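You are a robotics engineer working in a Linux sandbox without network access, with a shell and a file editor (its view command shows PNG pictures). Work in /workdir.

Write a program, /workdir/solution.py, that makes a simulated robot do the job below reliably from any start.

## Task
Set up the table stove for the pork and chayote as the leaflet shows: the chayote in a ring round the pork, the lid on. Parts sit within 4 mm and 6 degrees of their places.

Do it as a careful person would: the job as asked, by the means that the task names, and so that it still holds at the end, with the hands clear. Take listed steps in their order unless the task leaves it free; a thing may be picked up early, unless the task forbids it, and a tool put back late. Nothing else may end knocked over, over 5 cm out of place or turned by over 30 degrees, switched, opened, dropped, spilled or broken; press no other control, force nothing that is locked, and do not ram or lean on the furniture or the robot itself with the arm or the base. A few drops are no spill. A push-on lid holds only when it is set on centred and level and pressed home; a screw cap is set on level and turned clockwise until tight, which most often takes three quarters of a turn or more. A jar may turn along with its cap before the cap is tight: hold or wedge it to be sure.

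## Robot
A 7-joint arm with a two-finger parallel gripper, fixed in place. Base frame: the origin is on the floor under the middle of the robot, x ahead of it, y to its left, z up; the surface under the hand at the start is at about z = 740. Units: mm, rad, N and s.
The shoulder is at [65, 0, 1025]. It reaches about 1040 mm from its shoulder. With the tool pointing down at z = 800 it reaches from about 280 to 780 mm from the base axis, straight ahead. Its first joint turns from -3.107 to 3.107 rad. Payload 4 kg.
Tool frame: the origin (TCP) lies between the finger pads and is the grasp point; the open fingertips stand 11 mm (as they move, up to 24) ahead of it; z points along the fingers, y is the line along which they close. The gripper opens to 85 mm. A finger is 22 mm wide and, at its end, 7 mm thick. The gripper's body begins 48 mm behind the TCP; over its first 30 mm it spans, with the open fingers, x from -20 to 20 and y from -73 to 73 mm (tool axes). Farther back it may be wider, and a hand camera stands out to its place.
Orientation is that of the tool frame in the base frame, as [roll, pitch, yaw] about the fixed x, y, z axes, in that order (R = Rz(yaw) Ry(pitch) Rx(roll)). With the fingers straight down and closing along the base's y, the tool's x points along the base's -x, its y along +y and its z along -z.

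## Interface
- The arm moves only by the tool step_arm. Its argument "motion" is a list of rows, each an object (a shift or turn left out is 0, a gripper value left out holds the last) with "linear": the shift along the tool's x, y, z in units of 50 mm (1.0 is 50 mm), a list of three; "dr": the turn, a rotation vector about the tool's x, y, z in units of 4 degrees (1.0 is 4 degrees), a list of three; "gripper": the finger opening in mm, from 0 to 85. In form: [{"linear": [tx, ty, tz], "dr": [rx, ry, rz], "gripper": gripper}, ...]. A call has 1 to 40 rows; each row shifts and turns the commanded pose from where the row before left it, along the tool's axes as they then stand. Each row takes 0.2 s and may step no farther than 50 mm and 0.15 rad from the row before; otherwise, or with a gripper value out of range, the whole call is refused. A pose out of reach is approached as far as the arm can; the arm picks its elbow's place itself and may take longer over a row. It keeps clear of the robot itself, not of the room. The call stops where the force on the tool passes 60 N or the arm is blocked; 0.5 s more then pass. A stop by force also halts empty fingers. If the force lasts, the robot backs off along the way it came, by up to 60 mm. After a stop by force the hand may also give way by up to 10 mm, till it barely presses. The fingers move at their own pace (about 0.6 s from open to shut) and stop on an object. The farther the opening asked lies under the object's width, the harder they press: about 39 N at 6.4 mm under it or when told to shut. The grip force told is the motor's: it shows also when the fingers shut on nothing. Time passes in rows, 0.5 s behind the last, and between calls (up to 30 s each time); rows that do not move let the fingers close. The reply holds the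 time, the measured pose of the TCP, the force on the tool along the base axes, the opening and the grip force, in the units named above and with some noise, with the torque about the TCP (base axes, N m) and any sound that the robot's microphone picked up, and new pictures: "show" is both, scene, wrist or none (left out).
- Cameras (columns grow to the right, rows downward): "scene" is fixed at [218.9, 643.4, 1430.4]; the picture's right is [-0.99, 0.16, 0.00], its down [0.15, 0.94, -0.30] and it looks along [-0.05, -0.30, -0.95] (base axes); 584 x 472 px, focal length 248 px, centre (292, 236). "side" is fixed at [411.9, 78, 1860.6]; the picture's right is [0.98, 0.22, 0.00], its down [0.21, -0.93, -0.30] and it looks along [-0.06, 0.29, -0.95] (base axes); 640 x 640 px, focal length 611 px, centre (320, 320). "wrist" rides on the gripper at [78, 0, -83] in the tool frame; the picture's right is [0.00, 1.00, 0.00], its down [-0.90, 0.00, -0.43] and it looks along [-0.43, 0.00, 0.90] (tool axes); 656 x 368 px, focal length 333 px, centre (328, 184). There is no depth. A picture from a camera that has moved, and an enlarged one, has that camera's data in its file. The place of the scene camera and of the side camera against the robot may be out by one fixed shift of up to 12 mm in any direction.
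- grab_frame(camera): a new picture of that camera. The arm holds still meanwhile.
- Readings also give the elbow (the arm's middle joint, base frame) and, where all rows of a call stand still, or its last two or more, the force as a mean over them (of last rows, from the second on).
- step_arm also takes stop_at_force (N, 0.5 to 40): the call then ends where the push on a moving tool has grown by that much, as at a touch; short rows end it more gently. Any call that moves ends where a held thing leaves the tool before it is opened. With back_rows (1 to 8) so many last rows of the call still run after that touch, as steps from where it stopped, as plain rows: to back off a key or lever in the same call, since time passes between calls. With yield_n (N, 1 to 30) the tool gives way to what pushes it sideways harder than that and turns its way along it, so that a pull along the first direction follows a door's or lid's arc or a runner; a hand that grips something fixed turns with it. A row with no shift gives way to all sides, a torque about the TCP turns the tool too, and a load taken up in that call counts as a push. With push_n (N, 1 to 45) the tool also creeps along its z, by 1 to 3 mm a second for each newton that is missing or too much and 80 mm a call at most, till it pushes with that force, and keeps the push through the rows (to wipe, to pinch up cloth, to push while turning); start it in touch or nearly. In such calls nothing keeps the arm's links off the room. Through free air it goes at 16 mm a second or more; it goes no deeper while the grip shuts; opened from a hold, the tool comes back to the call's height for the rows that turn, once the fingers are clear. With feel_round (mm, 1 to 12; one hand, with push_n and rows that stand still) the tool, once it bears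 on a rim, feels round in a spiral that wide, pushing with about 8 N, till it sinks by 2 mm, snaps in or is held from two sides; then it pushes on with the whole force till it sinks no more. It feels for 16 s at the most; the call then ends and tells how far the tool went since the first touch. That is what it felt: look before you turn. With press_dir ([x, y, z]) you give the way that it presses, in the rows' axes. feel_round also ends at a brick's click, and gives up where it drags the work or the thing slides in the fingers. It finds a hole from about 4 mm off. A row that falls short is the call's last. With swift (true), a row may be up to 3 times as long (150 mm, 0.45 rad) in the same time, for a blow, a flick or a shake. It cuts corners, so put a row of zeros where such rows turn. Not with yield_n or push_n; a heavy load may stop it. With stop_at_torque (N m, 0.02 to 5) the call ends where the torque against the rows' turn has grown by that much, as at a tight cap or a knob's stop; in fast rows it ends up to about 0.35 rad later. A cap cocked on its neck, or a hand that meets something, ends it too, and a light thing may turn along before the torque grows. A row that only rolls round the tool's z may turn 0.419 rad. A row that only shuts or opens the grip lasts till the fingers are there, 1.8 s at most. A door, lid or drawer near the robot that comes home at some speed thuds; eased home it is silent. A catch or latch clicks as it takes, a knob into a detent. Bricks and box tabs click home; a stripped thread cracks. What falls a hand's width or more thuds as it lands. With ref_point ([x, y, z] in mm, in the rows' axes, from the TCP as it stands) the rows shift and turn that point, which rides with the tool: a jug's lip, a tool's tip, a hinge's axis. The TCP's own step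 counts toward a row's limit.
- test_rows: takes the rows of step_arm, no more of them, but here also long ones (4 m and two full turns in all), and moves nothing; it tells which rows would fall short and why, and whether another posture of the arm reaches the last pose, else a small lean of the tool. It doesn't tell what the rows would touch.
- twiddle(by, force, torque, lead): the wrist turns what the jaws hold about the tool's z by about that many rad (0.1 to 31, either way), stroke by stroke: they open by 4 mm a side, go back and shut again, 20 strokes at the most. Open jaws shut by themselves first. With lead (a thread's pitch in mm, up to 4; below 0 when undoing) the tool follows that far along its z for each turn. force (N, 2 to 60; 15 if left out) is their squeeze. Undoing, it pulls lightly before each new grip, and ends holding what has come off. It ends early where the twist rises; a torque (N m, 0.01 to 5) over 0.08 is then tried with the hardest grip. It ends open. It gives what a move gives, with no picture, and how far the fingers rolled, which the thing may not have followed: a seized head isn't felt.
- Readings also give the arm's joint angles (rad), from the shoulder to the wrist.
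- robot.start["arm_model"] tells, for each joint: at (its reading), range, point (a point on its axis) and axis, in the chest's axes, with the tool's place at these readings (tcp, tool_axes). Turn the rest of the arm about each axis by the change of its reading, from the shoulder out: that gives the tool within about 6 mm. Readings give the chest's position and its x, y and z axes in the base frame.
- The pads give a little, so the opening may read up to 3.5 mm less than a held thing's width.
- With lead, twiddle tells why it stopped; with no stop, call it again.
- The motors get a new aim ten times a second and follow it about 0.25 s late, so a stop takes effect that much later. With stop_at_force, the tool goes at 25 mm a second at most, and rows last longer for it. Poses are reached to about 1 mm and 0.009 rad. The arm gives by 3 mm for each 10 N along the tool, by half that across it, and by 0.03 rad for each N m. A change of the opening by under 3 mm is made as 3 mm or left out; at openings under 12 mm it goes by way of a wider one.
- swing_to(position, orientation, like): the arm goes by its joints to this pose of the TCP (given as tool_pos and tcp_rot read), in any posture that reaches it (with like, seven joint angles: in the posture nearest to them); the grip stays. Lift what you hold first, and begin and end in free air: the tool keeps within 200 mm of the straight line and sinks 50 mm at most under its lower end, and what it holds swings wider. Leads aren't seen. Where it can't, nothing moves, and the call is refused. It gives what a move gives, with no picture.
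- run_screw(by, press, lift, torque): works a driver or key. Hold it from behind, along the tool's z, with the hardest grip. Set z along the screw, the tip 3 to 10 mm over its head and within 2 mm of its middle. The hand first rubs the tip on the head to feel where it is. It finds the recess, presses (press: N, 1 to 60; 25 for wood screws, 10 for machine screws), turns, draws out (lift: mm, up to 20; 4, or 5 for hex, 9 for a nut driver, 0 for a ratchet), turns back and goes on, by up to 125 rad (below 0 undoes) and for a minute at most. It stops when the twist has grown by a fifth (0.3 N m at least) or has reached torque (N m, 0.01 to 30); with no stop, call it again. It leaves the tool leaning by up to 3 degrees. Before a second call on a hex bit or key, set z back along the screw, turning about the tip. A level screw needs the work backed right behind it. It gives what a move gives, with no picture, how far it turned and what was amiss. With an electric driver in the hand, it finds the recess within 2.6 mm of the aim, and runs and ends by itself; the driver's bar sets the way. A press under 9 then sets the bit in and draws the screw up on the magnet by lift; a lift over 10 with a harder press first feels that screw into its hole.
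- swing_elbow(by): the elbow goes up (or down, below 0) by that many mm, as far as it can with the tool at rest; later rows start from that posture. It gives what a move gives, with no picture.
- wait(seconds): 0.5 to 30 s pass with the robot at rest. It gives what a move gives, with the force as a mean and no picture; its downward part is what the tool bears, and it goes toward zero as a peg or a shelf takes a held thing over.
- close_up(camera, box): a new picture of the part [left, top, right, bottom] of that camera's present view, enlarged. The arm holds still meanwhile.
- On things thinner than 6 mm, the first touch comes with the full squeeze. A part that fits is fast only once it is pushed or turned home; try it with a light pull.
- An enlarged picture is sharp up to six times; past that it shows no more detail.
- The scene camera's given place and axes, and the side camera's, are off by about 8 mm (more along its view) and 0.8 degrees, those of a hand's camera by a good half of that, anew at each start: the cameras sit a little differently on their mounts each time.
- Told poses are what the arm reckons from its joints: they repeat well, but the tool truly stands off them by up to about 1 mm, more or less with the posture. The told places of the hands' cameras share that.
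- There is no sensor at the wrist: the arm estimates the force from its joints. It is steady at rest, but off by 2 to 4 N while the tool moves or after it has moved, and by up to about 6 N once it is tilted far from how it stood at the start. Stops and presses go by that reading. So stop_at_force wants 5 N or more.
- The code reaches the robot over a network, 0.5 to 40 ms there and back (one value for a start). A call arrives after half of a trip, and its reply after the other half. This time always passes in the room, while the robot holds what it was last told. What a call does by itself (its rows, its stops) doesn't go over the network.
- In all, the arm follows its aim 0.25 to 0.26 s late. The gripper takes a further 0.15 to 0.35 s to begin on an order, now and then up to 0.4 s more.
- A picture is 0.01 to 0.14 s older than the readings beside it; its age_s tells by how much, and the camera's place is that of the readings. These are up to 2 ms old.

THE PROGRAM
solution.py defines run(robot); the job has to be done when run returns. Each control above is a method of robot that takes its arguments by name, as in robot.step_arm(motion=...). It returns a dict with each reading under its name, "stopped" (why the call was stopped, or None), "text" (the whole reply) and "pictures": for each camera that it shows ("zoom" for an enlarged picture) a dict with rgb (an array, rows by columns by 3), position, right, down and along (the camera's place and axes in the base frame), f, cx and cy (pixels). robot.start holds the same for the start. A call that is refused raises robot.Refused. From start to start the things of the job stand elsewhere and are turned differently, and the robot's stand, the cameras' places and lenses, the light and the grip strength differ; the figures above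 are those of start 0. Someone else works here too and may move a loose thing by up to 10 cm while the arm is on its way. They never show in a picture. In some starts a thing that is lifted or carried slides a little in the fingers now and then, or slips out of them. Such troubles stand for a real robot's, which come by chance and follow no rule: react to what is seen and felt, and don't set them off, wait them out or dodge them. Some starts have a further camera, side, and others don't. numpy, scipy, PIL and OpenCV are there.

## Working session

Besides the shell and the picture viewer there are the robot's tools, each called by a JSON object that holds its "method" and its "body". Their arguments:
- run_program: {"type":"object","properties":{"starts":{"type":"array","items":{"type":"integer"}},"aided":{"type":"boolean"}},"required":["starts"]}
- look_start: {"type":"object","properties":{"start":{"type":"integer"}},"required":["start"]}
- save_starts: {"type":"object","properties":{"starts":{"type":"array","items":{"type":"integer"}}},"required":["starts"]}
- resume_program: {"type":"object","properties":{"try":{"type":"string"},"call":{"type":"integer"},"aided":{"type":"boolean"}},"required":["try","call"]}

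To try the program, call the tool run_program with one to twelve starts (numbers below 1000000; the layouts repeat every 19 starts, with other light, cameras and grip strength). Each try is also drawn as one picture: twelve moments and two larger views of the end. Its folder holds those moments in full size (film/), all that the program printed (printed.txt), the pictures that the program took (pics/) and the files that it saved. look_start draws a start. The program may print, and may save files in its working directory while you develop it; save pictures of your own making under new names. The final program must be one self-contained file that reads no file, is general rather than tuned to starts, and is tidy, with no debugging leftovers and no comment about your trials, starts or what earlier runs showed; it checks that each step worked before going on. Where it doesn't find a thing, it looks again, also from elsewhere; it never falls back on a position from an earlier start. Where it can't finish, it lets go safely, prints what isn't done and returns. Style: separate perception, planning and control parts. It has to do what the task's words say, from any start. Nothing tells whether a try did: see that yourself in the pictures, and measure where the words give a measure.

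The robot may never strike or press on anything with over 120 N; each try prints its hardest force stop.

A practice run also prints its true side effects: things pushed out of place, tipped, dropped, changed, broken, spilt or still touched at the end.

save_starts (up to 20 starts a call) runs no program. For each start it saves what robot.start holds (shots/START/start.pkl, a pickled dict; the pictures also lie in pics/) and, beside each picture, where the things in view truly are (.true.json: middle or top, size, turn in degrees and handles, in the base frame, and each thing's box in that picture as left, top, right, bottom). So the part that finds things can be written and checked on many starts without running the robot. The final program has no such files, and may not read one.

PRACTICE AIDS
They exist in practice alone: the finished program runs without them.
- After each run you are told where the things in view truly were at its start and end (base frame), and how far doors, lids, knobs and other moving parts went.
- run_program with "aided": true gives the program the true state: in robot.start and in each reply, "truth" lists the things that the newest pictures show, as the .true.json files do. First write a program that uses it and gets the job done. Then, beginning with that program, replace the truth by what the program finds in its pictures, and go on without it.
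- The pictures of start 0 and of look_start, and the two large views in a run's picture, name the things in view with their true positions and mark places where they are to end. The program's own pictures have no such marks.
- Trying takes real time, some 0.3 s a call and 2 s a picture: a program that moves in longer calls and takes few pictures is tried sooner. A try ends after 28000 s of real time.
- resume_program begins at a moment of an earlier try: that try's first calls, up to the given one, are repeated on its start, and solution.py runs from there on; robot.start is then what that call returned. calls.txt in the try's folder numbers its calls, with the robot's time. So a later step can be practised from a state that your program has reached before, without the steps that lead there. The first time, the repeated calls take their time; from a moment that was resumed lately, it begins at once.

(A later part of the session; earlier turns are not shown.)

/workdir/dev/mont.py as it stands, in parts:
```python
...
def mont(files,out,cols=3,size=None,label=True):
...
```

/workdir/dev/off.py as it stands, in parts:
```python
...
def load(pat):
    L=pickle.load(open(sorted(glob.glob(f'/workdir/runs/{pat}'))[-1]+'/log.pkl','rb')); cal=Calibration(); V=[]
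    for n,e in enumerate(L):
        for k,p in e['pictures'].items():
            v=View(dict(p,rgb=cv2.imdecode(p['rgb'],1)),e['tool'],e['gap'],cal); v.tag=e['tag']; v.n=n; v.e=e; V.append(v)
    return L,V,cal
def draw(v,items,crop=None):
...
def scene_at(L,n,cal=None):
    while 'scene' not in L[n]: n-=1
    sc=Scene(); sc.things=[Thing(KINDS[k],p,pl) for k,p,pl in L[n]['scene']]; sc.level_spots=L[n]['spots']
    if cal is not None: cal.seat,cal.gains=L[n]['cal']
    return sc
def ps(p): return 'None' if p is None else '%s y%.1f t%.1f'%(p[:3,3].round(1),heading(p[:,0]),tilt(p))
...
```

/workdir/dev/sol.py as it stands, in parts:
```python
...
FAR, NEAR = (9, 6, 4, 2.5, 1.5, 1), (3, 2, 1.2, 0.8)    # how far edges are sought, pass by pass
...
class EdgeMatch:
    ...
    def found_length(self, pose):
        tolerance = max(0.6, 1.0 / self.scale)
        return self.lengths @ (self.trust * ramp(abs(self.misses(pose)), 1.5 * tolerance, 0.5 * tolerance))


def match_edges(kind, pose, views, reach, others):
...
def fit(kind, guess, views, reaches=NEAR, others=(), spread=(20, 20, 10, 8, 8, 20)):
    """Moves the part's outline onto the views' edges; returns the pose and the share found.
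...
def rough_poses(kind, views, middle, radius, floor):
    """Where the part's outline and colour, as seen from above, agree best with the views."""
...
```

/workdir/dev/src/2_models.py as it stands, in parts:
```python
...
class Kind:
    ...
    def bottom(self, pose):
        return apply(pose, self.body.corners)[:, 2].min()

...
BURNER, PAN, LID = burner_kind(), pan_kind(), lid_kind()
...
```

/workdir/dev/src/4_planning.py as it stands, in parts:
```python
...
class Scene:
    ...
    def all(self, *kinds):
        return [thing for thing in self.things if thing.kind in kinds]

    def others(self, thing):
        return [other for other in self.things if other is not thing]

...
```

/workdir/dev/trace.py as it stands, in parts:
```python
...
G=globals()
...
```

```bash
cd /workdir/dev; cat src/5_control.py
```

```text
# ======================================================================================
# Control
# ======================================================================================

class Blocked(Exception):
    """The arm did not get where it was sent."""


class Slipped(Exception):
    """The held part left the fingers."""


class Moved(Exception):
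    """The part is no longer where it was measured."""


class Unfinished(Exception):
    """The job cannot go on."""


class Arm:
    def __init__(self, robot):
        self.robot = robot
        self.holding = False
        self._read(robot.start)

    def _read(self, reply):
        self.pose = frame(Rotation.from_euler("xyz", reply["tcp_rot"]).as_matrix(), reply["tool_pos"])
        self.gap, self.squeeze = reply["finger_gap"], reply["gripper_force"]
        self.joints, self.elbow = np.degrees(reply["joint angles"]), np.array(reply["elbow"])
        self.stopped = reply["stopped"] or ""

    def _rows(self, goals, pace):
        rows, here, twist = [], self.pose, self.joints[6]
        for goal in goals:
            for pose in way(here, goal, pace, min(8.0, pace / 5), twist):
                step = step_between(here, pose)
                rows.append({"linear": list(step[:3] / 50), "dr": list(step[3:] / 4)})
                here = pose
            rows.append({"linear": [0, 0, 0]})
            twist = wrist_twist(goal)
        return rows

    def _run(self, rows, **options):
        for first in range(0, len(rows), 40):
            self._read(self.robot.step_arm(motion=rows[first:first + 40], **options))
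            if self.holding and ("left the tool" in self.stopped or not self.feels_part()):
                self.holding = False
                raise Slipped
            if self.stopped:
                return

    def feels_part(self):
        return self.gap > 1.2 and self.squeeze > 1.0

    def is_at(self, goal, distance=4.0):
        off, angle = apart(self.pose, goal)
        return off < distance and angle < 2.5

    def move(self, *goals, pace=45.0):
        """Through free air; the pace is the length of a row."""
        self._run(self._rows(goals, pace))
        if not self.is_at(goals[-1]):
            raise Blocked

    def travel(self, goal):
        """High over everything, by way of the joints where the straight way falls short."""
        try:
            self.move(goal)
        except Blocked:
            self.swing(goal)
        elbow_aside = apply(turn(z=-heading(wrist(goal))), self.elbow - SHOULDER)[1]
        if abs(elbow_aside) > 150 or abs(self.joints[2]) > 70:
            self.swing(goal)

    def swing(self, goal):
        """To the pose, with the elbow straight up."""
        angles = Rotation.from_matrix(goal[:3, :3]).as_euler("xyz")
        with suppress(self.robot.Refused):
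            self._read(self.robot.swing_to(position=list(goal[:3, 3]), orientation=list(angles),
                                           like=list(np.radians(posture(goal)))))
        if not self.is_at(goal):
            raise Blocked

    def creep(self, goal, force=7.0, pace=4.0):
        """Slowly, till there or in touch; tells whether it got there.

        The force reading is rough, so a stop counts only if a second go gains no ground.
        """
        for _ in range(6):
            before = apart(self.pose, goal)[0]
            self._run(self._rows([goal], pace), stop_at_force=force)
            if not self.stopped or self.is_at(goal, 1.0):
                return self.is_at(goal)
            if before - apart(self.pose, goal)[0] < 1.0:
                break
        return False

    def close(self, gap):
        self._run([{"gripper": float(gap)}])
        if self.gap > gap + 1 and self.squeeze < 3:
            self._run([{"linear": [0, 0, 0]}] * 3)
        self.holding = self.feels_part()

    def open(self, gap):
        self.holding = False
        for _ in range(2):
            if abs(self.gap - gap) > 1.5:
                self._run([{"gripper": float(gap)}])

    def picture(self, window=None):
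        """The hand camera's picture, or an enlarged window of it."""
        if window is None:
            return self.robot.grab_frame(camera="wrist")["pictures"]["wrist"]
        return self.robot.close_up(camera="wrist", box=window)["pictures"]["zoom"]


class Eyes:
    """Moves the hand camera about and keeps the scene up to date."""
    CLOSE_VIEWS = ((0, 28), (-30, 0), (0, -28))
    WIDE_VIEWS = ((5, 16), (-22, 0), (5, -16))
    TURNED_VIEWS = ((-25, 10, 150), (0, 22, 90), (12, 0, 0), (-25, 0, 0), (0, -22, -90), (-25, -10, -150))

    def __init__(self, arm, scene):
        self.arm, self.scene, self.calibration = arm, scene, Calibration()
        self.album = None       # all views of a survey, while it lasts

    def snap(self, target=None, radius=None):
        """A view from where the hand is, enlarged round the target if there is one."""
        window = None
        if radius is not None:
            whole = self.arm.robot.start["pictures"]["wrist"]
            size = np.array(np.shape(whole["rgb"])[1::-1])
            local = apply(inv(self.arm.pose @ CAMERA), target)
            half = size / 2 * np.clip(2 * radius * whole["f"] / local[2] / size[1], 1 / 6, 1)
            middle = np.clip(local[:2] / local[2] * whole["f"] + size / 2, half, size - half)
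            window = [int(edge) for edge in (*middle - half, *middle + half)]
        return View(self.arm.picture(window), self.arm.pose, self.arm.gap, self.calibration)

    def snap_ahead(self, thing):
        """A view of a part at the fingers."""
        return self.snap(thing.origin, 45 if thing.kind.soft else None)

    def views(self, target, slants, radius=None, height=OVERHEAD):
        poses = [viewpoint(target, *slant, height=height) for slant in slants]
        poses = [pose for pose in poses if pose is not None]
        if poses and apart(self.arm.pose, poses[-1]) < apart(self.arm.pose, poses[0]):
            poses.reverse()
        views = []
        for pose in poses:
            try:
                self.arm.travel(pose)
            except Blocked:
                continue
            views.append(self.snap(target, radius))
        if self.album is not None:
            self.album += views
        return views

    def close_views(self, target, radius, others):
        """Three views, each from nearer the robot or from steeper above where something hides it."""
        def hidden(slant):
            tool = viewpoint(target, *slant)
            if tool is None:
                return np.inf
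            eye, spots = (tool @ CAMERA)[:3, 3], target + circle(18, 0, sides=8)
            return sum(t.kind.body.hides(apply(inv(t.pose), spots), apply(inv(t.pose), eye), 0).sum()
                       for t in others if not t.kind.soft)

        slants = [min(((beyond, left), (beyond - 15, left), (beyond - 25, left / 2), (beyond + 15, left),
                       (beyond + 15, left / 2), (beyond + 20, 0)), key=hidden)
                  for beyond, left in self.CLOSE_VIEWS]
        return self.views(target, slants, radius, max(OVERHEAD, target[2] + 1.6 * radius))

    def sweep(self, offset=0.0):
        """Views of all that the arm can reach."""
        places = [(620, a) for a in range(-50, 101, 25)] + [(370, a) for a in range(85, -56, -35)]
        views = []
        for radius, angle in places:
            target = apply(upright(*SHOULDER[:2], TABLE, angle + offset), (radius, 0, 0))
            views += self.views(target, [(-10 if radius > 500 else 5, 0)], height=TABLE + 400)
        return views

    def survey(self):
        """Finds the stove and the parts round it, and calibrates the camera on them."""
        for offset in (0, 12, 6):
            self.album = []
            views = self.sweep(offset)
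            self.calibration.balance(views)
            if self._find_stove(views):
                break
        else:
            raise Unfinished("the stove was not found")
        for kind in (PAN, COVER, LID, SUPPORT, CARTRIDGE, BURNER, CHAYOTE, PORK):
            self._discover(kind, views, self.scene.stove.origin, 750, [self.scene.table + BOARD])
            if self.scene.lacks(kind):
                self.search(kind)
        fit_camera(self.scene.things, self.album, (4, 2.5, 1.5, 1, 1, 0.8, 0.8))
        self.album = None

    def _find_stove(self, views):
        pose = find_part(STOVE, views, SHOULDER, 900, [TABLE], [])
        if pose is None:
            return False
        views, stove = self.views(apply(pose, (-20, 0, 70)), self.TURNED_VIEWS), Thing(STOVE, pose, True)
        for _ in range(2):
            pose, _ = best_fit(STOVE, stove.alternatives, views, [])
            if pose is None:
                return False
            stove.pose = upright(*pose[:2, 3], TABLE, heading(pose[:, 0]))
            fit_camera([stove], views, FAR + NEAR)
        if fit(STOVE, stove.pose, views)[1] < 0.7:
            self.calibration.seat = Calibration().seat
            return False
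        self.scene.things.append(stove)
        return True

    def _discover(self, kind, views, middle, radius, floors):
        """Adds the missing parts of a kind that wide views show."""
        if not kind.soft:
            pose = find_part(kind, views, middle, radius, floors, self.scene.things)
            if pose is not None:
                self.scene.things.append(Thing(kind, pose))
            return
        tried = []
        for floor in floors:
            for spot in food_spots(kind, views, middle, radius, floor):
                known = tried + [piece.origin for piece in self.scene.all(kind)]
                if (self.scene.lacks(kind) and self.scene.could_lie_at(spot)
                        and all(norm(spot[:2] - other[:2]) > 22 for other in known)):
                    tried.append(spot)
                    self.inspect_food(spot)

    def search(self, kind, near=None):
        """Looks for missing parts: where one was last, then everywhere."""
        floors = self.scene.table + np.array([BOARD, 80, 117] + [165] * (kind is LID))
        if near is not None:
            target = np.r_[near[:2], self.scene.table + 40]
            views = self.views(target, self.WIDE_VIEWS, height=TABLE + (320 if kind.soft else 400))
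            self._discover(kind, views, target, 330, floors)
        if self.scene.lacks(kind):
            self._discover(kind, self.sweep(12), self.scene.stove.origin, 750, floors)

    def inspect(self, thing):
        """Measures a part closely; forgets it, and returns False, if it is not there."""
        if thing.kind.soft:
            self.inspect_food(thing.origin)
            return thing in self.scene.things
        kind, others, corners = thing.kind, self.scene.others(thing), thing.corners
        middle = (corners.min(0) + corners.max(0)) / 2
        radius = max(norm(corners - middle, axis=1).max() + 20, 100 * thing.placed)
        views = self.close_views(middle, radius, others)
        pose, share = best_fit(kind, thing.alternatives, views, others)
        if pose is not None:
            pose, share = levelled(kind, *fit(kind, pose, views, NEAR, others), views, others)
        if share < kind.fair_fit:
            self.scene.things.remove(thing)
        else:
            thing.update(pose)
        if thing.placed and not self._stands(self.scene.stove, views):
            self.inspect_stove()
        return thing in self.scene.things

    def _stands(self, base, views):
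        """Whether the views show the stove or the pan still where it was."""
        pose, share = fit(base.kind, base.pose, views, (5, 3) + NEAR, self.scene.others(base), LEVEL)
        distance, angle = apart(pose, base.pose)
        return share > 0.8 * base.kind.fair_fit and distance < 2.5 and angle < 1.5

    def inspect_food(self, middle, radius=60):
        """Measures all food round a point, afresh where a piece has moved."""
        scene = self.scene
        views = self.close_views(middle, radius + 20, scene.things)
        for piece in scene.all(CHAYOTE, PORK):
            if norm(piece.origin[:2] - middle[:2]) < radius:
                kind, others = piece.kind, scene.others(piece)
                pose, share = levelled(kind, *fit(kind, piece.pose, views, NEAR, others), views, others)
                if share < 0.72:
                    pose, share = max((pose, share), find_food(kind, views, piece.origin, others),
                                      key=lambda result: result[1])
                if share < kind.fair_fit or colour_share(kind, pose, views) < 0.4:
                    scene.things.remove(piece)
                piece.update(pose)
        for kind in (CHAYOTE, PORK):
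            for spot in food_spots(kind, views, middle, 2 * radius, middle[2] - 12):
                if (scene.lacks(kind) and norm(spot[:2] - middle[:2]) < radius
                        and all(piece.distance(spot) > 4 for piece in scene.all(kind))):
                    pose, share = find_food(kind, views, spot, scene.things)
                    if share > kind.fair_fit:
                        scene.things.append(Thing(kind, pose))
        return views

    def inspect_dish(self):
        """Measures the food in the pan, and the pan too if it has moved."""
        views = self.inspect_food(self.scene.hob + (0, 0, 12), 95)
        for pan in self.scene.all(PAN):
            if not self._stands(pan, views):
                self.inspect(pan)

    def inspect_stove(self):
        """Measures the stove again; if it has moved, what is on it has moved along."""
        stove, aboard = self.scene.stove, [thing for thing in self.scene.things if thing.placed]
        views = self.views(stove.origin + (0, 0, 60), self.TURNED_VIEWS, height=TABLE + 360)
        best, best_share = None, 0.8 * STOVE.fair_fit
        for guess in [stove.pose] + rough_poses(STOVE, views, stove.origin, 300, self.scene.table):
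            moved = guess @ inv(stove.pose)
            load = [Thing(thing.kind, moved @ thing.pose) for thing in aboard if thing is not stove]
            pose, share = fit(STOVE, guess, views, FAR + NEAR, load, LEVEL)
            if share > best_share and apart(pose, stove.pose)[1] < 45:
                best, best_share = pose, share
        if best is None:
            raise Unfinished("the stove was not found again")
        if np.greater(misfit(stove, best), (1.5, 1)).any():
            moved = best @ inv(stove.pose)
            for thing in aboard:
                thing.pose = moved @ thing.pose

    def glance(self, thing, view):
        """The part's pose by one view from close by, or None if it is not about where expected."""
        pose, share = fit(thing.kind, thing.pose, [view], (5, 3) + NEAR, self.scene.others(thing),
                          (3, 3, 2, 3, 3, 6))
        return pose if share > 0.6 * thing.kind.fair_fit else None


class Hand:
    """Carries out a planned transfer, checking each stage."""

    def __init__(self, arm, eyes, scene):
        self.arm, self.eyes, self.scene = arm, eyes, scene

    def transfer(self, plan):
        """Tells whether the part was set down at the goal; if not, it is back where it lay."""
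        thing, source = plan.thing, plan.thing.pose
        self._pick(plan)
        take, hold = self.arm.pose, inv(self.arm.pose) @ source
        self._carry(thing, hold, take, plan.put, plan.retreat, APPROACH)

        thing.pose = self.arm.pose @ hold
        seen = self.eyes.glance(thing, self.eyes.snap_ahead(thing))
        if seen is not None:
            hold = settled_hold(thing.kind, plan.grasp, hold, inv(self.arm.pose) @ seen)
            put = plan_put(self.scene, thing, hold, plan.grasp, plan.goals, plan.put)
            if put is not None and self._set_down(thing, put):
                thing.pose = self.arm.pose @ hold
                self._release(plan.grasp, APPROACH)
                return True

        self._carry(thing, hold, None, take, APPROACH, plan.retreat)
        self.arm.creep(corridor(take, plan.retreat)[0])
        self.arm.creep(take)
        thing.pose = source
        self._release(plan.grasp, plan.retreat)
        return False

    def _pick(self, plan):
        arm, thing, grasp = self.arm, plan.thing, plan.grasp
        before = plan.take @ shift(z=-plan.retreat)
        arm.travel(raised(before, OVERHEAD))
        arm.open(grasp.opening)
        arm.move(before, plan.take @ shift(z=-APPROACH), pace=30)
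        self._confirm(thing, grasp)
        if not arm.creep(plan.take) and not arm.is_at(plan.take, 1.5):
            thing.failed_grasps.append(grasp)
            raise Blocked
        self._confirm(thing, grasp)
        arm.close(grasp.closing)
        if not arm.holding or abs(arm.gap - grasp.width) > 5:
            thing.failed_grasps.append(grasp)
            arm.open(grasp.opening)
            raise Blocked

    def _confirm(self, thing, grasp):
        """Checks that the spot to be gripped is where it was measured."""
        view = self.eyes.snap_ahead(thing)
        seen = self.eyes.glance(thing, view)
        if seen is not None:
            drift = (apply(seen, grasp.spot) - apply(thing.pose, grasp.spot)) @ view.camera[:3, :3]
            if norm(drift * (1, 1, 0.3)) < 3 + len(thing.failed_grasps):
                return
        thing.failed_grasps.append(grasp)
        raise Moved

    def _carry(self, thing, hold, take, put, way_out, way_in):
        if take is not None:
            self.arm.move(*corridor(take, way_out), pace=12)
        self.arm.move(*carrying_way(self.scene, thing, hold, self.arm.pose, corridor(put, way_in)[-1]),
                      pace=25)

    def _set_down(self, thing, put):
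        """Food goes down to its height; a rigid part till it sits, feeling about if it catches."""
        arm = self.arm
        arm.creep(corridor(put, APPROACH)[0])
        if thing.kind.soft:
            return arm.creep(put) or arm.is_at(put, 3.0)
        for offset in np.vstack([(0, 0, 0), circle(1.5, 0, sides=5), circle(3, 0, sides=8)]):
            spot = shift(*offset) @ put
            if offset.any():
                arm.move(shift(z=4) @ arm.pose, raised(spot, arm.pose[2, 3] + 4), pace=4)
            overshoot = 2 if thing.kind is PAN else 7       # the pan would tip rather than push back
            touched = not arm.creep(shift(z=-overshoot) @ spot, force=8, pace=2.5)
            height = arm.pose[2, 3] - put[2, 3]
            if height < 2.8:
                return touched or height > -4.5
        return False

    def _release(self, grasp, retreat):
        self.arm.open(grasp.release)
        self.withdraw(retreat)

    def withdraw(self, retreat=APPROACH):
        """Backs out along the fingers, then up."""
        arm = self.arm
        if arm.pose[2, 3] < OVERHEAD - 10:
            with suppress(Blocked):
                arm.move(arm.pose @ shift(z=-retreat), pace=12)
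            with suppress(Blocked):
                arm.move(raised(arm.pose, OVERHEAD), pace=35)

    def let_go(self):
        """Lowers what is held till it touches something, opens and backs out."""
        arm = self.arm
        if arm.holding:
            with suppress(Slipped):
                arm.creep(shift(z=TABLE + 25 - arm.pose[2, 3]) @ arm.pose, force=6)
            arm.open(min(85, arm.gap + 10))
        self.withdraw()
```

```bash
cd /workdir/dev; cat src/6_job.py; cat off.py logwrap.py trace.py rep.py ed.py build.py seg.sh
```

```text
# ======================================================================================
# Job
# ======================================================================================

AIM, LIMIT = (2.4, 3.6), (3.6, 5.4)     # distance and angle: worth another go, and still right
PAN_AIM = (2.0, 1.6)                    # the food's places hang on the pan's
GOES, ROUNDS = 3, 14                    # for one place: tries at the aim, and tries in all


@dataclass(eq=False)
class Place:
    kind: Kind
    pose: np.ndarray    # in the stove's frame
    goes: int = 0
    rounds: int = 0


class Job:
    def __init__(self, robot):
        self.arm, self.scene = Arm(robot), Scene()
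        self.eyes = Eyes(self.arm, self.scene)
        self.hand = Hand(self.arm, self.eyes, self.scene)
        self.places = [Place(kind, pose) for kind, poses in STEPS for pose in poses]
        self.open_places = list(self.places)

    def run(self):
        """Works through the leaflet till each place is measured to be right."""
        ahead = apply(upright(*SHOULDER[:2], TABLE, heading(wrist(self.arm.pose))), (600, 0, 0))
        with suppress(Blocked):
            self.arm.swing(viewpoint(ahead, 0, 0, height=TABLE + 380))
        self.eyes.survey()
        while place := self._next_place():
            if place.kind is PAN and not place.rounds:
                self._clear_food_from_hob()
            place.rounds += 1
            if place.rounds > ROUNDS:
                raise Unfinished(f"a {place.kind.name} would not go into its place")
            self._work_on(place)

    def _goal(self, place):
        """A place in the base frame; in the pan, halfway between the pan's and the stove's."""
        base = self.scene.stove.pose
        for pan in self.scene.all(PAN):
            if pan.placed and (place.kind.soft or place.kind is LID):
                offset = step_between(base @ PAN_PLACE, pan.pose) * (0.5, 0.5, 0, 0, 0, 0.5)
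                base = nudged(base @ PAN_PLACE, offset) @ inv(PAN_PLACE)
        return base @ place.pose

    def _occupant(self, place):
        """The part that lies at the place, well or badly."""
        goal = self._goal(place)
        near = [thing for thing in self.scene.all(place.kind) if misfit(thing, goal)[0] < 20]
        return min(near, key=lambda thing: misfit(thing, goal), default=None)

    def _is_right(self, place):
        """Once a part has met the aim, or had its goes, it only has to keep the limit."""
        thing = self._occupant(place)
        aim = PAN_AIM if place.kind is PAN else AIM
        if thing and np.less(misfit(thing, self._goal(place)), aim if place.goes < GOES else LIMIT).all():
            place.goes = GOES
            return True
        return False

    def _next_place(self):
        """The leaflet's first open step; within it, parts that lie badly come first."""
        self.open_places = [place for place in self.places if not self._is_right(place)]
        step = [place for place in self.open_places if place.kind is self.open_places[0].kind]
        return min(step, key=lambda place: self._occupant(place) is None, default=None)

    def _work_on(self, place):
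        """Brings a part to the place, or first moves what hinders that."""
        goal, occupant = self._goal(place), self._occupant(place)
        goals = equivalent_goals(place.kind, goal)
        thing = occupant or self._handiest(place.kind, goals)
        strays = [other for other in self.scene.in_the_way(thing, goal) if self._is_spare(other)]
        if strays:
            if self._inspect(strays[0]):
                self._stage(strays[0])
        elif self._inspect(thing) and not self._is_right(place):
            plan = plan_transfer(self.scene, thing, goals)
            if plan:
                place.goes += self._execute(plan, True)
            elif occupant and place.goes < GOES:
                place.goes = GOES
            else:
                self._stage(thing)

    def _is_spare(self, thing):
        return all(self._occupant(place) is not thing for place in self.places if place.kind is thing.kind)

    def _handiest(self, kind, goals):
        """Of the parts without a place, one that has fallen into the pan, else an easy one."""
        if not any(map(self._is_spare, self.scene.all(kind))):
            self.eyes.search(kind)
        spare = list(filter(self._is_spare, self.scene.all(kind)))
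        if not spare:
            raise Unfinished(f"a {kind.name} was not found")
        spare = [thing for thing in spare if norm(thing.origin - self.scene.hob) < 105] or spare
        best, least = spare[0], np.inf
        for thing in sorted(spare, key=lambda t: tilt(t.pose) // 5) if len(spare) > 1 else ():
            plan = plan_transfer(self.scene, thing, goals)
            if plan and plan.cost < least:
                best, least = thing, plan.cost
            if least < 6:
                break
        return best

    def _stage(self, thing):
        """Sets the part, or food that is in its way, down on a free spot."""
        neighbours = [piece for piece in self.scene.all(CHAYOTE, PORK)
                      if piece is not thing and thing.distance(piece.origin) < 45]
        for mover in [thing] + sorted(neighbours, key=lambda piece: thing.distance(piece.origin)):
            plan = plan_transfer(self.scene, mover, staging_goals(self.scene, mover))
            if plan:
                self._execute(plan, False)
                return

    def _clear_food_from_hob(self):
        """Moves food aside that the hand could not reach once the pan is on."""
        pan = Thing(PAN, self.scene.stove.pose @ PAN_PLACE)
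        later = Scene()
        for piece in self.scene.all(CHAYOTE, PORK):
            later.things = [thing for thing in self.scene.things if thing.kind is not PAN] + [pan]
            later.level_spots = self.scene.level_spots
            goals = equivalent_goals(piece.kind, later.stove.pose @ dict(STEPS)[piece.kind][0])
            if (piece in later.things and pan.distance(piece.origin + (0, 0, 140)) < 70
                    and not plan_transfer(later, piece, goals) and self._inspect(piece)):
                plan = plan_transfer(self.scene, piece, staging_goals(later, piece))
                if plan:
                    self._execute(plan, False)

    def _inspect(self, thing):
        """Measures a part; if it is gone, looks for it and returns False."""
        last_seen = thing.origin
        if self.eyes.inspect(thing):
            return True
        if self.scene.lacks(thing.kind):
            self.eyes.search(thing.kind, last_seen)
        return False

    def _execute(self, plan, onto_stove):
        """Runs a transfer and measures what came of it; tells whether the part was set down."""
        thing, source, was_loose = plan.thing, plan.thing.pose, not plan.thing.placed
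        try:
            done = self.hand.transfer(plan)
        except Slipped:
            last_seen = self.arm.pose[:3, 3]
            self.arm.open(plan.grasp.opening)
            self.hand.withdraw()
            self.scene.things.remove(thing)
            self.eyes.search(thing.kind, last_seen)
            return False
        except (Blocked, Moved):
            self.hand.let_go()
            return False
        if not done:
            self.eyes.inspect_stove()
            return False
        height = thing.kind.bottom(source)
        if was_loose and tilt(source) < 1 and abs(height - self.scene.table - BOARD) < 2.5 \
                and thing.kind not in (CARTRIDGE, COVER):
            self.scene.level_spots.append(np.r_[source[:2, 3], self.scene.table + BOARD])
        thing.placed = onto_stove
        if onto_stove and not thing.kind.soft:
            self._inspect(thing)
        if thing.kind is not LID and any(piece.placed for piece in self.scene.all(CHAYOTE, PORK)):
            self.eyes.inspect_dish()
        return True


def run(robot):
    job = Job(robot)
    try:
        job.run()
    except (Unfinished, Blocked, robot.Refused) as reason:
        job.hand.let_go()
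        names = dict.fromkeys(place.kind.name for place in job.open_places)
        print(f"Not done: {', '.join(names)} ({reason}).")
    else:
        print("The stove is set up; each part was measured in its place.")
"""offline helpers"""
import glob,time,pickle
from sol import *
from mont import mont
np.set_printoptions(suppress=True,precision=1,linewidth=190)
KN={'table stove':(STOVE,(0,-7,44)),'gas cartridge':(CARTRIDGE,(0,0,0)),'cartridge cover':(COVER,(0,0,32)),'stove pan support':(SUPPORT,(0,0,21)),'brass burner head':(BURNER,(0,0,8)),'small deep pan':(PAN,(0,-67.5,31)),'raw chayote piece':(CHAYOTE,(0,0,0)),'pork collar piece':(PORK,(0,0,0))}
def terr(kind,pose,truth):
    c=[(norm(apply(pose,KN[t['name']][1])-t['centre']),i) for i,t in enumerate(truth) if t['name'] in KN and KN[t['name']][0] is kind]
    if not c: return 'no truth'
    t=truth[min(c)[1]]; d=apply(pose,KN[t['name']][1])-t['centre']; p=kind.period
    return 'd=%s yaw %.1f tilt %.0f/%d'%(d.round(1),(heading(pose[:,0])-t['yaw']+p/2)%p-p/2,tilt(pose),t['tilt'])
def load(pat):
    L=pickle.load(open(sorted(glob.glob(f'/workdir/runs/{pat}'))[-1]+'/log.pkl','rb')); cal=Calibration(); V=[]
    for n,e in enumerate(L):
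        for k,p in e['pictures'].items():
            v=View(dict(p,rgb=cv2.imdecode(p['rgb'],1)),e['tool'],e['gap'],cal); v.tag=e['tag']; v.n=n; v.e=e; V.append(v)
    return L,V,cal
def draw(v,items,crop=None):
    im=v.rgb[...,::-1].copy(); s=1; lo=np.zeros(2)
    if crop:
        u=v.project(apply(items[0][1],items[0][0].body.corners)); u=np.clip(u,0,v.size); lo=u.min(0)-15; s=crop/((u.max(0)+15-lo).max())
        im=cv2.warpAffine(im,np.array([[s,0,-lo[0]*s],[0,s,-lo[1]*s]]),(crop,crop),flags=cv2.INTER_CUBIC)
    for kind,pose in items:
        eye=apply(inv(pose),v.eye); P,_=kind.outline.facing(eye); P=P[~kind.body.hides(P,eye,-.6)]
        for p in (v.project(apply(pose,P))-lo)*s:
            if abs(p).max()<5000: cv2.circle(im,(int(round(p[0])),int(round(p[1]))),1 if crop else 0,(0,0,255),-1)
    return im
KINDS={k.name:k for k in (STOVE,CARTRIDGE,COVER,SUPPORT,BURNER,PAN,LID,CHAYOTE,PORK)}
def scene_at(L,n,cal=None):
    while 'scene' not in L[n]: n-=1
    sc=Scene(); sc.things=[Thing(KINDS[k],p,pl) for k,p,pl in L[n]['scene']]; sc.level_spots=L[n]['spots']
    if cal is not None: cal.seat,cal.gains=L[n]['cal']
    return sc
def ps(p): return 'None' if p is None else '%s y%.1f t%.1f'%(p[:3,3].round(1),heading(p[:,0]),tilt(p))
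def nearest(sc,kind,p): return min(sc.all(kind),key=lambda t:norm(t.origin[:len(p)]-p))
# ---- dev logging
import pickle, time, sys, io, traceback
LOG=[]; TAG=['start']; TRUTH=[None]
class Spy:
    def __init__(s,r): s._r=r; s.Refused=r.Refused; s.start=r.start; s.last=r.start; s._log('start',{},r.start)
    def _log(s,n,kw,o):
        if 'tool_pos' in o: s.last=o
        if o.get('truth'): TRUTH[0]=o['truth']
        e={k:v for k,v in o.items() if k!='pictures'}; e['tag']=TAG[0]; e['call']=n
        e['kw']={k:(len(v) if k=='motion' else v) for k,v in kw.items()}
        e['tool']=frame(Rotation.from_euler('xyz',s.last['tcp_rot']).as_matrix(),s.last['tool_pos']); e['gap']=s.last['finger_gap']
        e['pictures']={k:dict(v,rgb=cv2.imencode('.png',v['rgb'])[1]) for k,v in (o.get('pictures') or {}).items() if k in('wrist','zoom')}
        LOG.append(e)
    def __getattr__(s,n):
        def f(**kw):
            try: o=getattr(s._r,n)(**kw)
            except s.Refused as e: print('REFUSED',n,e); raise
            s._log(n,kw,o); return o
        return f
def logged(fn):
    def run(robot):
        out=sys.stdout; sys.stdout=open('dev.txt','w',buffering=1)
        try: fn(Spy(robot))
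        except Exception: print(traceback.format_exc()); raise
        finally: pickle.dump(LOG,open('log.pkl','wb')); sys.stdout.close(); sys.stdout=out
    return run
# ---- dev trace
np.set_printoptions(suppress=True,precision=1,linewidth=200)
KN={'table stove':(STOVE,(0,-7,44)),'gas cartridge':(CARTRIDGE,(0,0,0)),'cartridge cover':(COVER,(0,0,32)),'stove pan support':(SUPPORT,(0,0,21)),'brass burner head':(BURNER,(0,0,8)),'small deep pan':(PAN,(0,-67.5,31)),'raw chayote piece':(CHAYOTE,(0,0,0)),'pork collar piece':(PORK,(0,0,0))}
def terr(kind,pose):
    truth=TRUTH[0] or []
    c=[(norm(apply(pose,KN[t['name']][1])-t['centre']),i) for i,t in enumerate(truth) if t['name'] in KN and KN[t['name']][0] is kind]
    if not c: return ''
    t=truth[min(c)[1]]; d=apply(pose,KN[t['name']][1])-t['centre']; p=kind.period
    return 'ERR %s yaw %.1f tilt %.0f/%d'%(d.round(1),(heading(pose[:,0])-t['yaw']+p/2)%p-p/2,tilt(pose),t['tilt'])
def ps(p): return 'None' if p is None else '%s y%.1f t%.1f'%(p[:3,3].round(1),heading(p[:,0]),tilt(p))
def say(*a): print('#%d'%(len(LOG)-1),*a)
LAST={}; JOB=[None]
def hook(owner,name,after=None,before=None,tag=False):
    f=owner[name] if isinstance(owner,dict) else getattr(owner,name)
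    def g(*a,**k):
        old=TAG[0]
        if tag: TAG[0]=name
        if before: before(*a,**k)
        t0=time.process_time()
        try: r=f(*a,**k)
        except Exception as e:
            if tag: say('!!',name,'raised',repr(e),LOG[-1].get('stopped'),LOG[-1].get('finger_gap'),LOG[-1].get('gripper_force'))
            raise
        finally: TAG[0]=old
        LAST['cpu']=time.process_time()-t0
        if after: after(r,*a,**k)
        return r
    if isinstance(owner,dict): owner[name]=g
    else: setattr(owner,name,g)
def keep(): LOG[-1]['scene']=[(t.kind.name,t.pose,t.placed) for t in JOB[0].scene.things]; LOG[-1]['cal']=(JOB[0].eyes.calibration.seat,JOB[0].eyes.calibration.gains); LOG[-1]['spots']=list(JOB[0].scene.level_spots)
G=globals()
hook(G,'fit',lambda r,*a,**k:LAST.update(share=r[1],pose=r[0]))
hook(G,'levelled',lambda r,*a,**k:(LAST.update(share=r[1]),LAST.setdefault('shares',[]).append(int(100*r[1]))))
hook(G,'find_food',lambda r,kind,*a:(say('  find_food',kind.name,'%.2f'%r[1],ps(r[0]),terr(kind,r[0]) if r[0] is not None else ''),LAST.update(shares=LAST.pop('s0'))),lambda *a:LAST.update(s0=list(LAST.get('shares',[]))))
hook(G,'best_fit',lambda r,*a:LAST.update(best=r[1]))
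hook(G,'find_part',lambda r,kind,*a:say('  find_part',kind.name,'%.2f'%LAST['best'],ps(r),terr(kind,r) if r is not None else ''))
hook(G,'plan_transfer',lambda r,sc,t,g:say('  NOPLAN',t.kind.name,ps(t.pose),len(g),'%.1fs'%LAST['cpu']) if r is None else None,lambda *a:keep())
hook(G,'plan_put',lambda r,sc,t,hold,g,goals,pl:say('  put change',None if r is None else step_between(pl,r),'hold',terr(t.kind,JOB[0].arm.pose@hold)))
hook(Job,'run',None,lambda j:JOB.__setitem__(0,j))
hook(Eyes,'_find_stove',lambda r,e,p:say('find_stove' if r else '!! find_stove','%.2f'%LAST['share']),tag=True)
hook(G,'fit_camera',lambda r,ts,vs,re:say('fit_camera',len(ts),step_between(Calibration().seat,vs[0].calibration.seat).round(2).tolist(),ps(ts[0].pose),terr(STOVE,ts[0].pose)))
hook(Eyes,'sweep',tag=True)
hook(Eyes,'_stands',lambda r,e,b,v:say('  stands' if r else '!! NOT standing',b.kind.name,'%.2f'%LAST['share'],step_between(b.pose,LAST['pose'])))
hook(Eyes,'search',None,lambda e,k,near=None:(keep(),say('!! search',k.name,near)),tag=True)
hook(Eyes,'inspect_stove',lambda r,e:say('!! stove',ps(e.scene.stove.pose)),tag=True)
hook(Eyes,'inspect',lambda r,e,t:say(' inspect' if r else '!! inspect LOST',t.kind.name,LAST['shares'],ps(t.pose),terr(t.kind,t.pose)),lambda *a:(keep(),LAST.update(shares=[])),tag=True)
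hook(Eyes,'inspect_food',None,lambda *a:(keep(),LAST.update(shares=[])),tag=True)
hook(Eyes,'glance',lambda r,e,t,v:say('  glance',t.kind.name[:7],'%.2f'%LAST['share'],step_between(t.pose,LAST['pose'])),lambda *a:keep())
hook(Arm,'close',lambda r,a,g:say('  close %.1f ->'%g,a.gap,a.squeeze))
hook(Hand,'_set_down',lambda r,h,t,put:say('  set_down' if r else '!! set_down FAILED',h.arm.pose[:3,3]-put[:3,3],h.arm.gap,h.arm.squeeze,LOG[-1]['ft_force']))
hook(Hand,'transfer',lambda r,h,p:None if r else say('!! put back'),lambda h,p:say('TRANSFER',p.thing.kind.name,'cost %.1f/%.1f w %.1f open %.0f lean %.0f/%.0f reach %.0f/%.0f'%(p.cost,p.grasp.cost,p.grasp.width,p.grasp.opening,180-tilt(p.take),180-tilt(p.put),norm(wrist(p.take)),norm(wrist(p.put))),p.grasp.pose[:3,3],p.retreat),tag=True)
def _done(r,j,p,on):
    if not on: say('!! staged',r,p.thing.kind.name,ps(p.thing.pose))
    if r and on: say(' => misfit %.1f %.1f'%misfit(p.thing,p.goals[0][1]),(inv(p.goals[0][1])@p.thing.pose)[:3,3],terr(p.thing.kind,p.thing.pose),LAST['shares'],'' if p.thing in j.scene.things else '!! LOST')
hook(Job,'_execute',_done)
_run=run
@logged
def run(robot):
    _run(robot); j=JOB[0]; keep()
    say('END t',robot.last['t'],'cpu %.0f'%time.process_time(),'pics',sum(len(e['pictures']) for e in LOG))
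"""rep.py NNN : compact report with a true verdict where the log has truth"""
import sys,re
from off import *
for d in sorted(glob.glob('/workdir/runs/%s*'%sys.argv[1])):
    T=open(d+'/dev.txt').read().splitlines(); print('==',d.split('/')[-1]); kind=''; o=[]; last=''
    for l in T:
        l=re.sub(r' +',' ',l).replace('[ ','[').replace(' ]',']').replace(' piece','')
        if 'TRANSFER' in l: kind=l.split('TRANSFER ')[1].split(' cost')[0].split()[-1][:4]
        m=re.search(r'=> misfit (\S+) (\S+)',l)
        if m: o.append((kind+':' if kind!=last else '')+m[1]+'/'+m[2]); last=kind
    print(' '.join(o))
    bad=[re.sub(r' +',' ',l)[:130] for l in T if re.search('!!|NOPLAN|Trace|Error|END|Not done',l)]
    print('\n'.join(bad if len(bad)<17 else bad[:13]+['... %d more'%(len(bad)-15)]+bad[-2:]))
"""ed(file_no, old, new): exact unique replacement in src"""
import glob
def ed(n,old,new):
    f=glob.glob(f'/workdir/dev/src/{n}_*.py')[0] if isinstance(n,int) else '/workdir/dev/'+n
    s=open(f).read(); assert s.count(old)==1,(n,s.count(old),old[:70]); open(f,'w').write(s.replace(old,new))
def between(n,a,b,new):
    """replaces from the start of a up to the start of b"""
    f=glob.glob(f'/workdir/dev/src/{n}_*.py')[0] if isinstance(n,int) else '/workdir/dev/'+n
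    s=open(f).read(); assert s.count(a)==1,(n,s.count(a),a); i=s.index(a); j=s.index(b,i+1) if b else len(s)
    open(f,'w').write(s[:i]+new+s[j:])
"""build.py [dev files...]: concatenates src/* (+ dev wrappers) into solution.py"""
import sys,glob
s=''.join(open(f).read() for f in sorted(glob.glob('/workdir/dev/src/*.py')))
open('/workdir/dev/sol.py','w').write(s)
for f in sys.argv[1:]: s+='\n\n'+open('/workdir/dev/'+f).read()
open('/workdir/solution.py','w').write(s)
#!/bin/bash
# seg.sh RUN from to
awk -F'[# ]' -v a=$2 -v b=$3 '$2>=a && $2<=b' /workdir/runs/$1/dev.txt | sed -E 's/ +/ /g; s/\[ /[/g; s/ \]/]/g; s/ piece//' | cut -c1-150
```

```bash
cd /workdir/dev; ls ../runs | tail -12; grep -n -i "pan \|pan$" ../runs/016_start16/dev.txt | grep -v support | cut -c1-170 | head -20
```

```text
011_start1
012_start22
012_start33
013_start1
014_start1
014_start14
015_start1
015_start14
016_start14
016_start15
016_start16
016_start8
5:#37   find_part pan 0.50 [571.2 656.3 749.8] y-108.5 t2.4 ERR [-129.6   36.4    1.2] yaw 172.5 tilt 2/0
47:#148   glance pan sup 0.77 [-0.4 -0.4 -0.6 -0.1  0.2 -0. ]
48:#150   glance pan sup 0.77 [-0.4 -0.5 -0.4 -0.1  0.1 -0. ]
50:#155   glance pan sup 0.67 [-0.2 -0.8 -0.2  0.1  0.4  0. ]
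67:#204  inspect pan [57] [570.6 653.5 749.1] y-110.2 t1.0 ERR [-129.2   36.7    0.3] yaw 170.8 tilt 1/0
68:#204 TRANSFER pan cost 3.8/1.8 w 3.5 open 26 lean 8/9 reach 701/514 [ 77.4 -77.4  58.3] 55.0
69:#208   glance pan 0.81 [ 0.9 -0.5  1.2  0.5 -0.4 -0.6]
70:#210   glance pan 0.78 [ 1.6  1.3  0.1  1.2 -0.7  2.8]
72:#218  inspect pan [59] [570.3 653.1 749.4] y-110.5 t1.1 ERR [-129.4   36.7    0.5] yaw 170.5 tilt 1/0
73:#218 TRANSFER pan cost 6.2/3.8 w 3.5 open 26 lean 8/9 reach 701/514 [ 77.4 -77.4  58.3] 55.0
74:#221   glance pan 0.54 [-0.8  0.5 -0.3 -0.1  1.4  1.4]
75:#223   glance pan 0.76 [-2.3  1.4 -0.3  1.7  1.8 -2.1]
77:#227   glance pan 0.82 [ 0.5 -1.2 -0.1  0.3  0.4 -1.8]
81:#238  inspect pan [56] [578.5 299.6 852.7] y-139.5 t0.0 ERR [-96.3  93.    0.7] yaw 169.5 tilt 0/0
91:#267   stands pan 0.51 [ 0.4 -0.7 -0.2  0.  -0.   0.2]
101:#296   stands pan 0.51 [ 0.4 -0.7  0.1  0.  -0.   0.3]
111:#323   stands pan 0.49 [ 0.2 -0.7 -0.3 -0.  -0.   0.2]
121:#352   stands pan 0.46 [ 0.6 -1.   0.3  0.  -0.  -0.5]
131:#379   stands pan 0.49 [ 0.4 -0.9  0.1 -0.  -0.   0.4]
141:#407   stands pan 0.48 [ 0.3 -0.9 -0.   0.  -0.   0.1]
```

```bash
cd /workdir/dev; cat fg.py; cat mont.py; nproc
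```

```text
from off import *
D=[]
for pat in ('015_start1','016_start14','016_start15','016_start16','016_start8'):
    L,V,cal=load(pat); n0=[i for i,e in enumerate(L) if e['tag']=='inspect'][0]-1; scene_at(L,n0,cal)
    D.append((pat,[v for v in V if 0<v.n<=38]))
def make(P,gap):
    s=[box(-P['x'],P['x'],sg*(gap/2+P['y0']),sg*(gap/2+P['y1']),P['z0'],P['z1']) for sg in (-1,1)]
    loops=[np.array([(P['x'],sg*(gap/2+y),z) for y,z in ((P['y0'],P['z0']),(P['y1'],P['z0']),(P['y1'],P['z1']),(P['y0'],P['z1']))]) for sg in (-1,1)]
    return Kind('pads',Body(s),Outline(s,loops,2),0)
P=dict(x=11,y0=0,y1=4,z0=fingertip(85)-37.5,z1=fingertip(85))
ims=[]
for pat,vs in D[:4]:
    v=vs[0]; med=np.median([w.rgb for w in vs],0).astype(np.uint8)[...,::-1]; print(pat,v.gap,v.focal)
    big=cv2.resize(med,None,fx=4,fy=4,interpolation=cv2.INTER_CUBIC); k=make(P,v.gap); eye=apply(inv(v.tool),v.eye); p,_=k.outline.facing(eye)
    for u in (v.project(apply(v.tool,p))+.5)*4-.5: cv2.circle(big,tuple(np.round(u).astype(int)),1,(0,0,255),-1)
    ims.append(np.hstack([big[285*4:,168*4:250*4],big[406*4:488*4,:0].reshape(0,0,3) if 0 else big[285*4:,410*4:492*4]]))
cv2.imwrite('/tmp/a.png',np.vstack([np.hstack(ims[:2]),np.hstack(ims[2:])]))
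import sys,cv2,numpy as np
def mont(files,out,cols=3,size=None,label=True):
    ims=[]
    for f in files:
        im=cv2.imread(f) if isinstance(f,str) else f
        if size:
            s=size/max(im.shape[:2]); im=cv2.resize(im,None,fx=s,fy=s,interpolation=cv2.INTER_AREA if s<1 else cv2.INTER_CUBIC)
        im=im.copy()
        if label and isinstance(f,str): cv2.putText(im,f[-32:],(3,12),0,0.4,(0,255,255),1)
        ims.append(im)
    h=max(i.shape[0] for i in ims); w=max(i.shape[1] for i in ims)
    rows=(len(ims)+cols-1)//cols
    M=np.zeros((rows*h,cols*w,3),np.uint8)
    for k,i in enumerate(ims):
        M[k//cols*h:k//cols*h+i.shape[0],k%cols*w:k%cols*w+i.shape[1]]=i
    cv2.imwrite(out,M)
if __name__=='__main__':
    mont(sys.argv[4:],sys.argv[1],int(sys.argv[2]),int(sys.argv[3]) or None)
2
```

```bash
cd /workdir/dev; cat > t2.py <<'E'
from off import *
L,V,cal=load('016_start16')
def evidence(kind,pose,views,others):
    ms=match_edges(kind,pose,views,1,others)
    return sum(m.found_length(pose) for m in ms),sum(m.lengths.sum() for m in ms)
ims=[]
for n in (204,238):
    sc=scene_at(L,n-7,cal); vs=[v for v in V if n-6<=v.n<=n]; pan=sc.all(PAN)[0]; o=sc.others(pan); print(len(vs),ps(pan.pose))
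    t=time.time(); G=rough_poses(PAN,vs,pan.origin,280,PAN.bottom(pan.pose)); print('rough',time.time()-t)
    for g in [pan.pose]+G[:3]:
        t=time.time(); p,s=fit(PAN,g,vs,FAR,o); print(ps(g),'->',ps(p),'%.2f'%s,np.round(evidence(PAN,p,vs,o)),'%.2fs'%(time.time()-t))
    ims+=[draw(v,[(PAN,G[0])]) for v in vs]
mont(ims,'/tmp/a.png',3,500)
E
python t2.py
```

```text
4 [570.2 654.7 748.9] y-108.7 t1.4
rough 0.9769363403320312
[570.2 654.7 748.9] y-108.7 t1.4 -> [570.6 653.7 748.8] y-110.1 t1.1 0.57 [2881. 5063.] 0.16s
[572.2 656.7 746.6] y76.0 t0.0 -> [570.8 653.2 749.4] y79.0 t0.8 0.70 [3480. 4938.] 0.15s
[419.2 509.7 746.6] y160.0 t0.0 -> [415.3 509.9 746.1] y158.4 t3.9 0.12 [ 415. 3593.] 0.13s
[356.2 671.7 746.6] y120.0 t0.0 -> [355.8 675.6 755.3] y120.4 t7.0 0.12 [ 549. 4482.] 0.13s
3 [573.4 302.  909.1] y-139.9 t1.7
rough 0.8437438011169434
[573.4 302.  909.1] y-139.9 t1.7 -> [577.9 303.2 903.4] y-139.3 t6.7 0.16 [ 713. 4489.] 0.17s
[572.4 286.  906.4] y52.0 t0.0 -> [573.4 282.5 901.8] y50.3 t5.6 0.18 [ 820. 4389.] 0.15s
[560.4 310.  906.4] y-108.0 t0.0 -> [557.  307.1 897.3] y-107.6 t3.8 0.21 [ 873. 4193.] 0.14s
[401.4 472.  906.4] y68.0 t0.0 -> [404.4 474.9 906.7] y67.5 t0.9 0.12 [ 520. 4401.] 0.13s
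```

View /tmp/a.png

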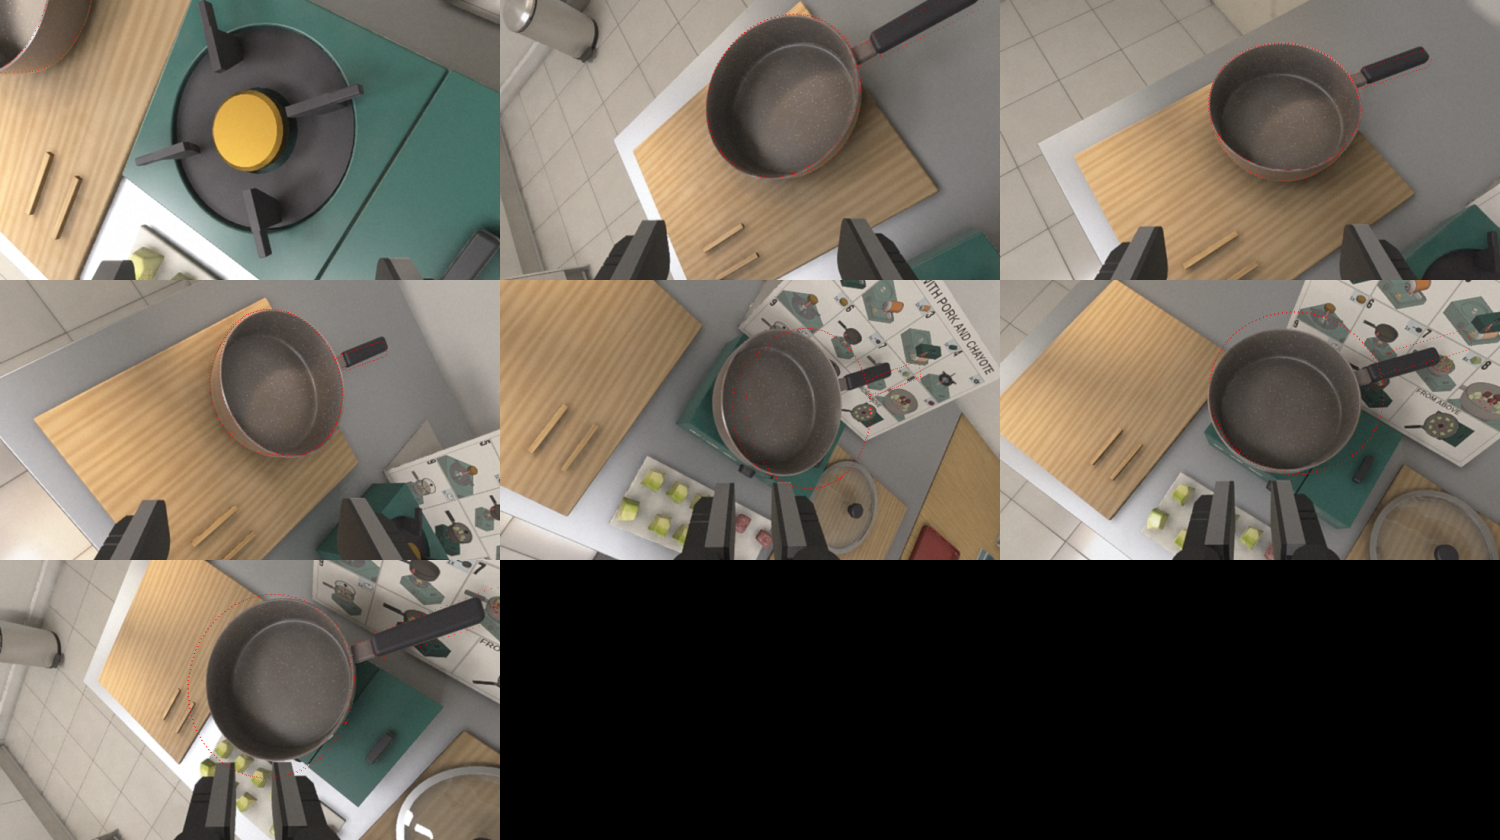

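```bash
cd /workdir/dev; sed -i "s/v\.gap/v.e['gap']/g" fg.py; python fg.py
```

```text
015_start1 85.2 333.1
016_start14 85.1 333.1
016_start15 85.3 333.1
016_start16 85.3 333.1
```

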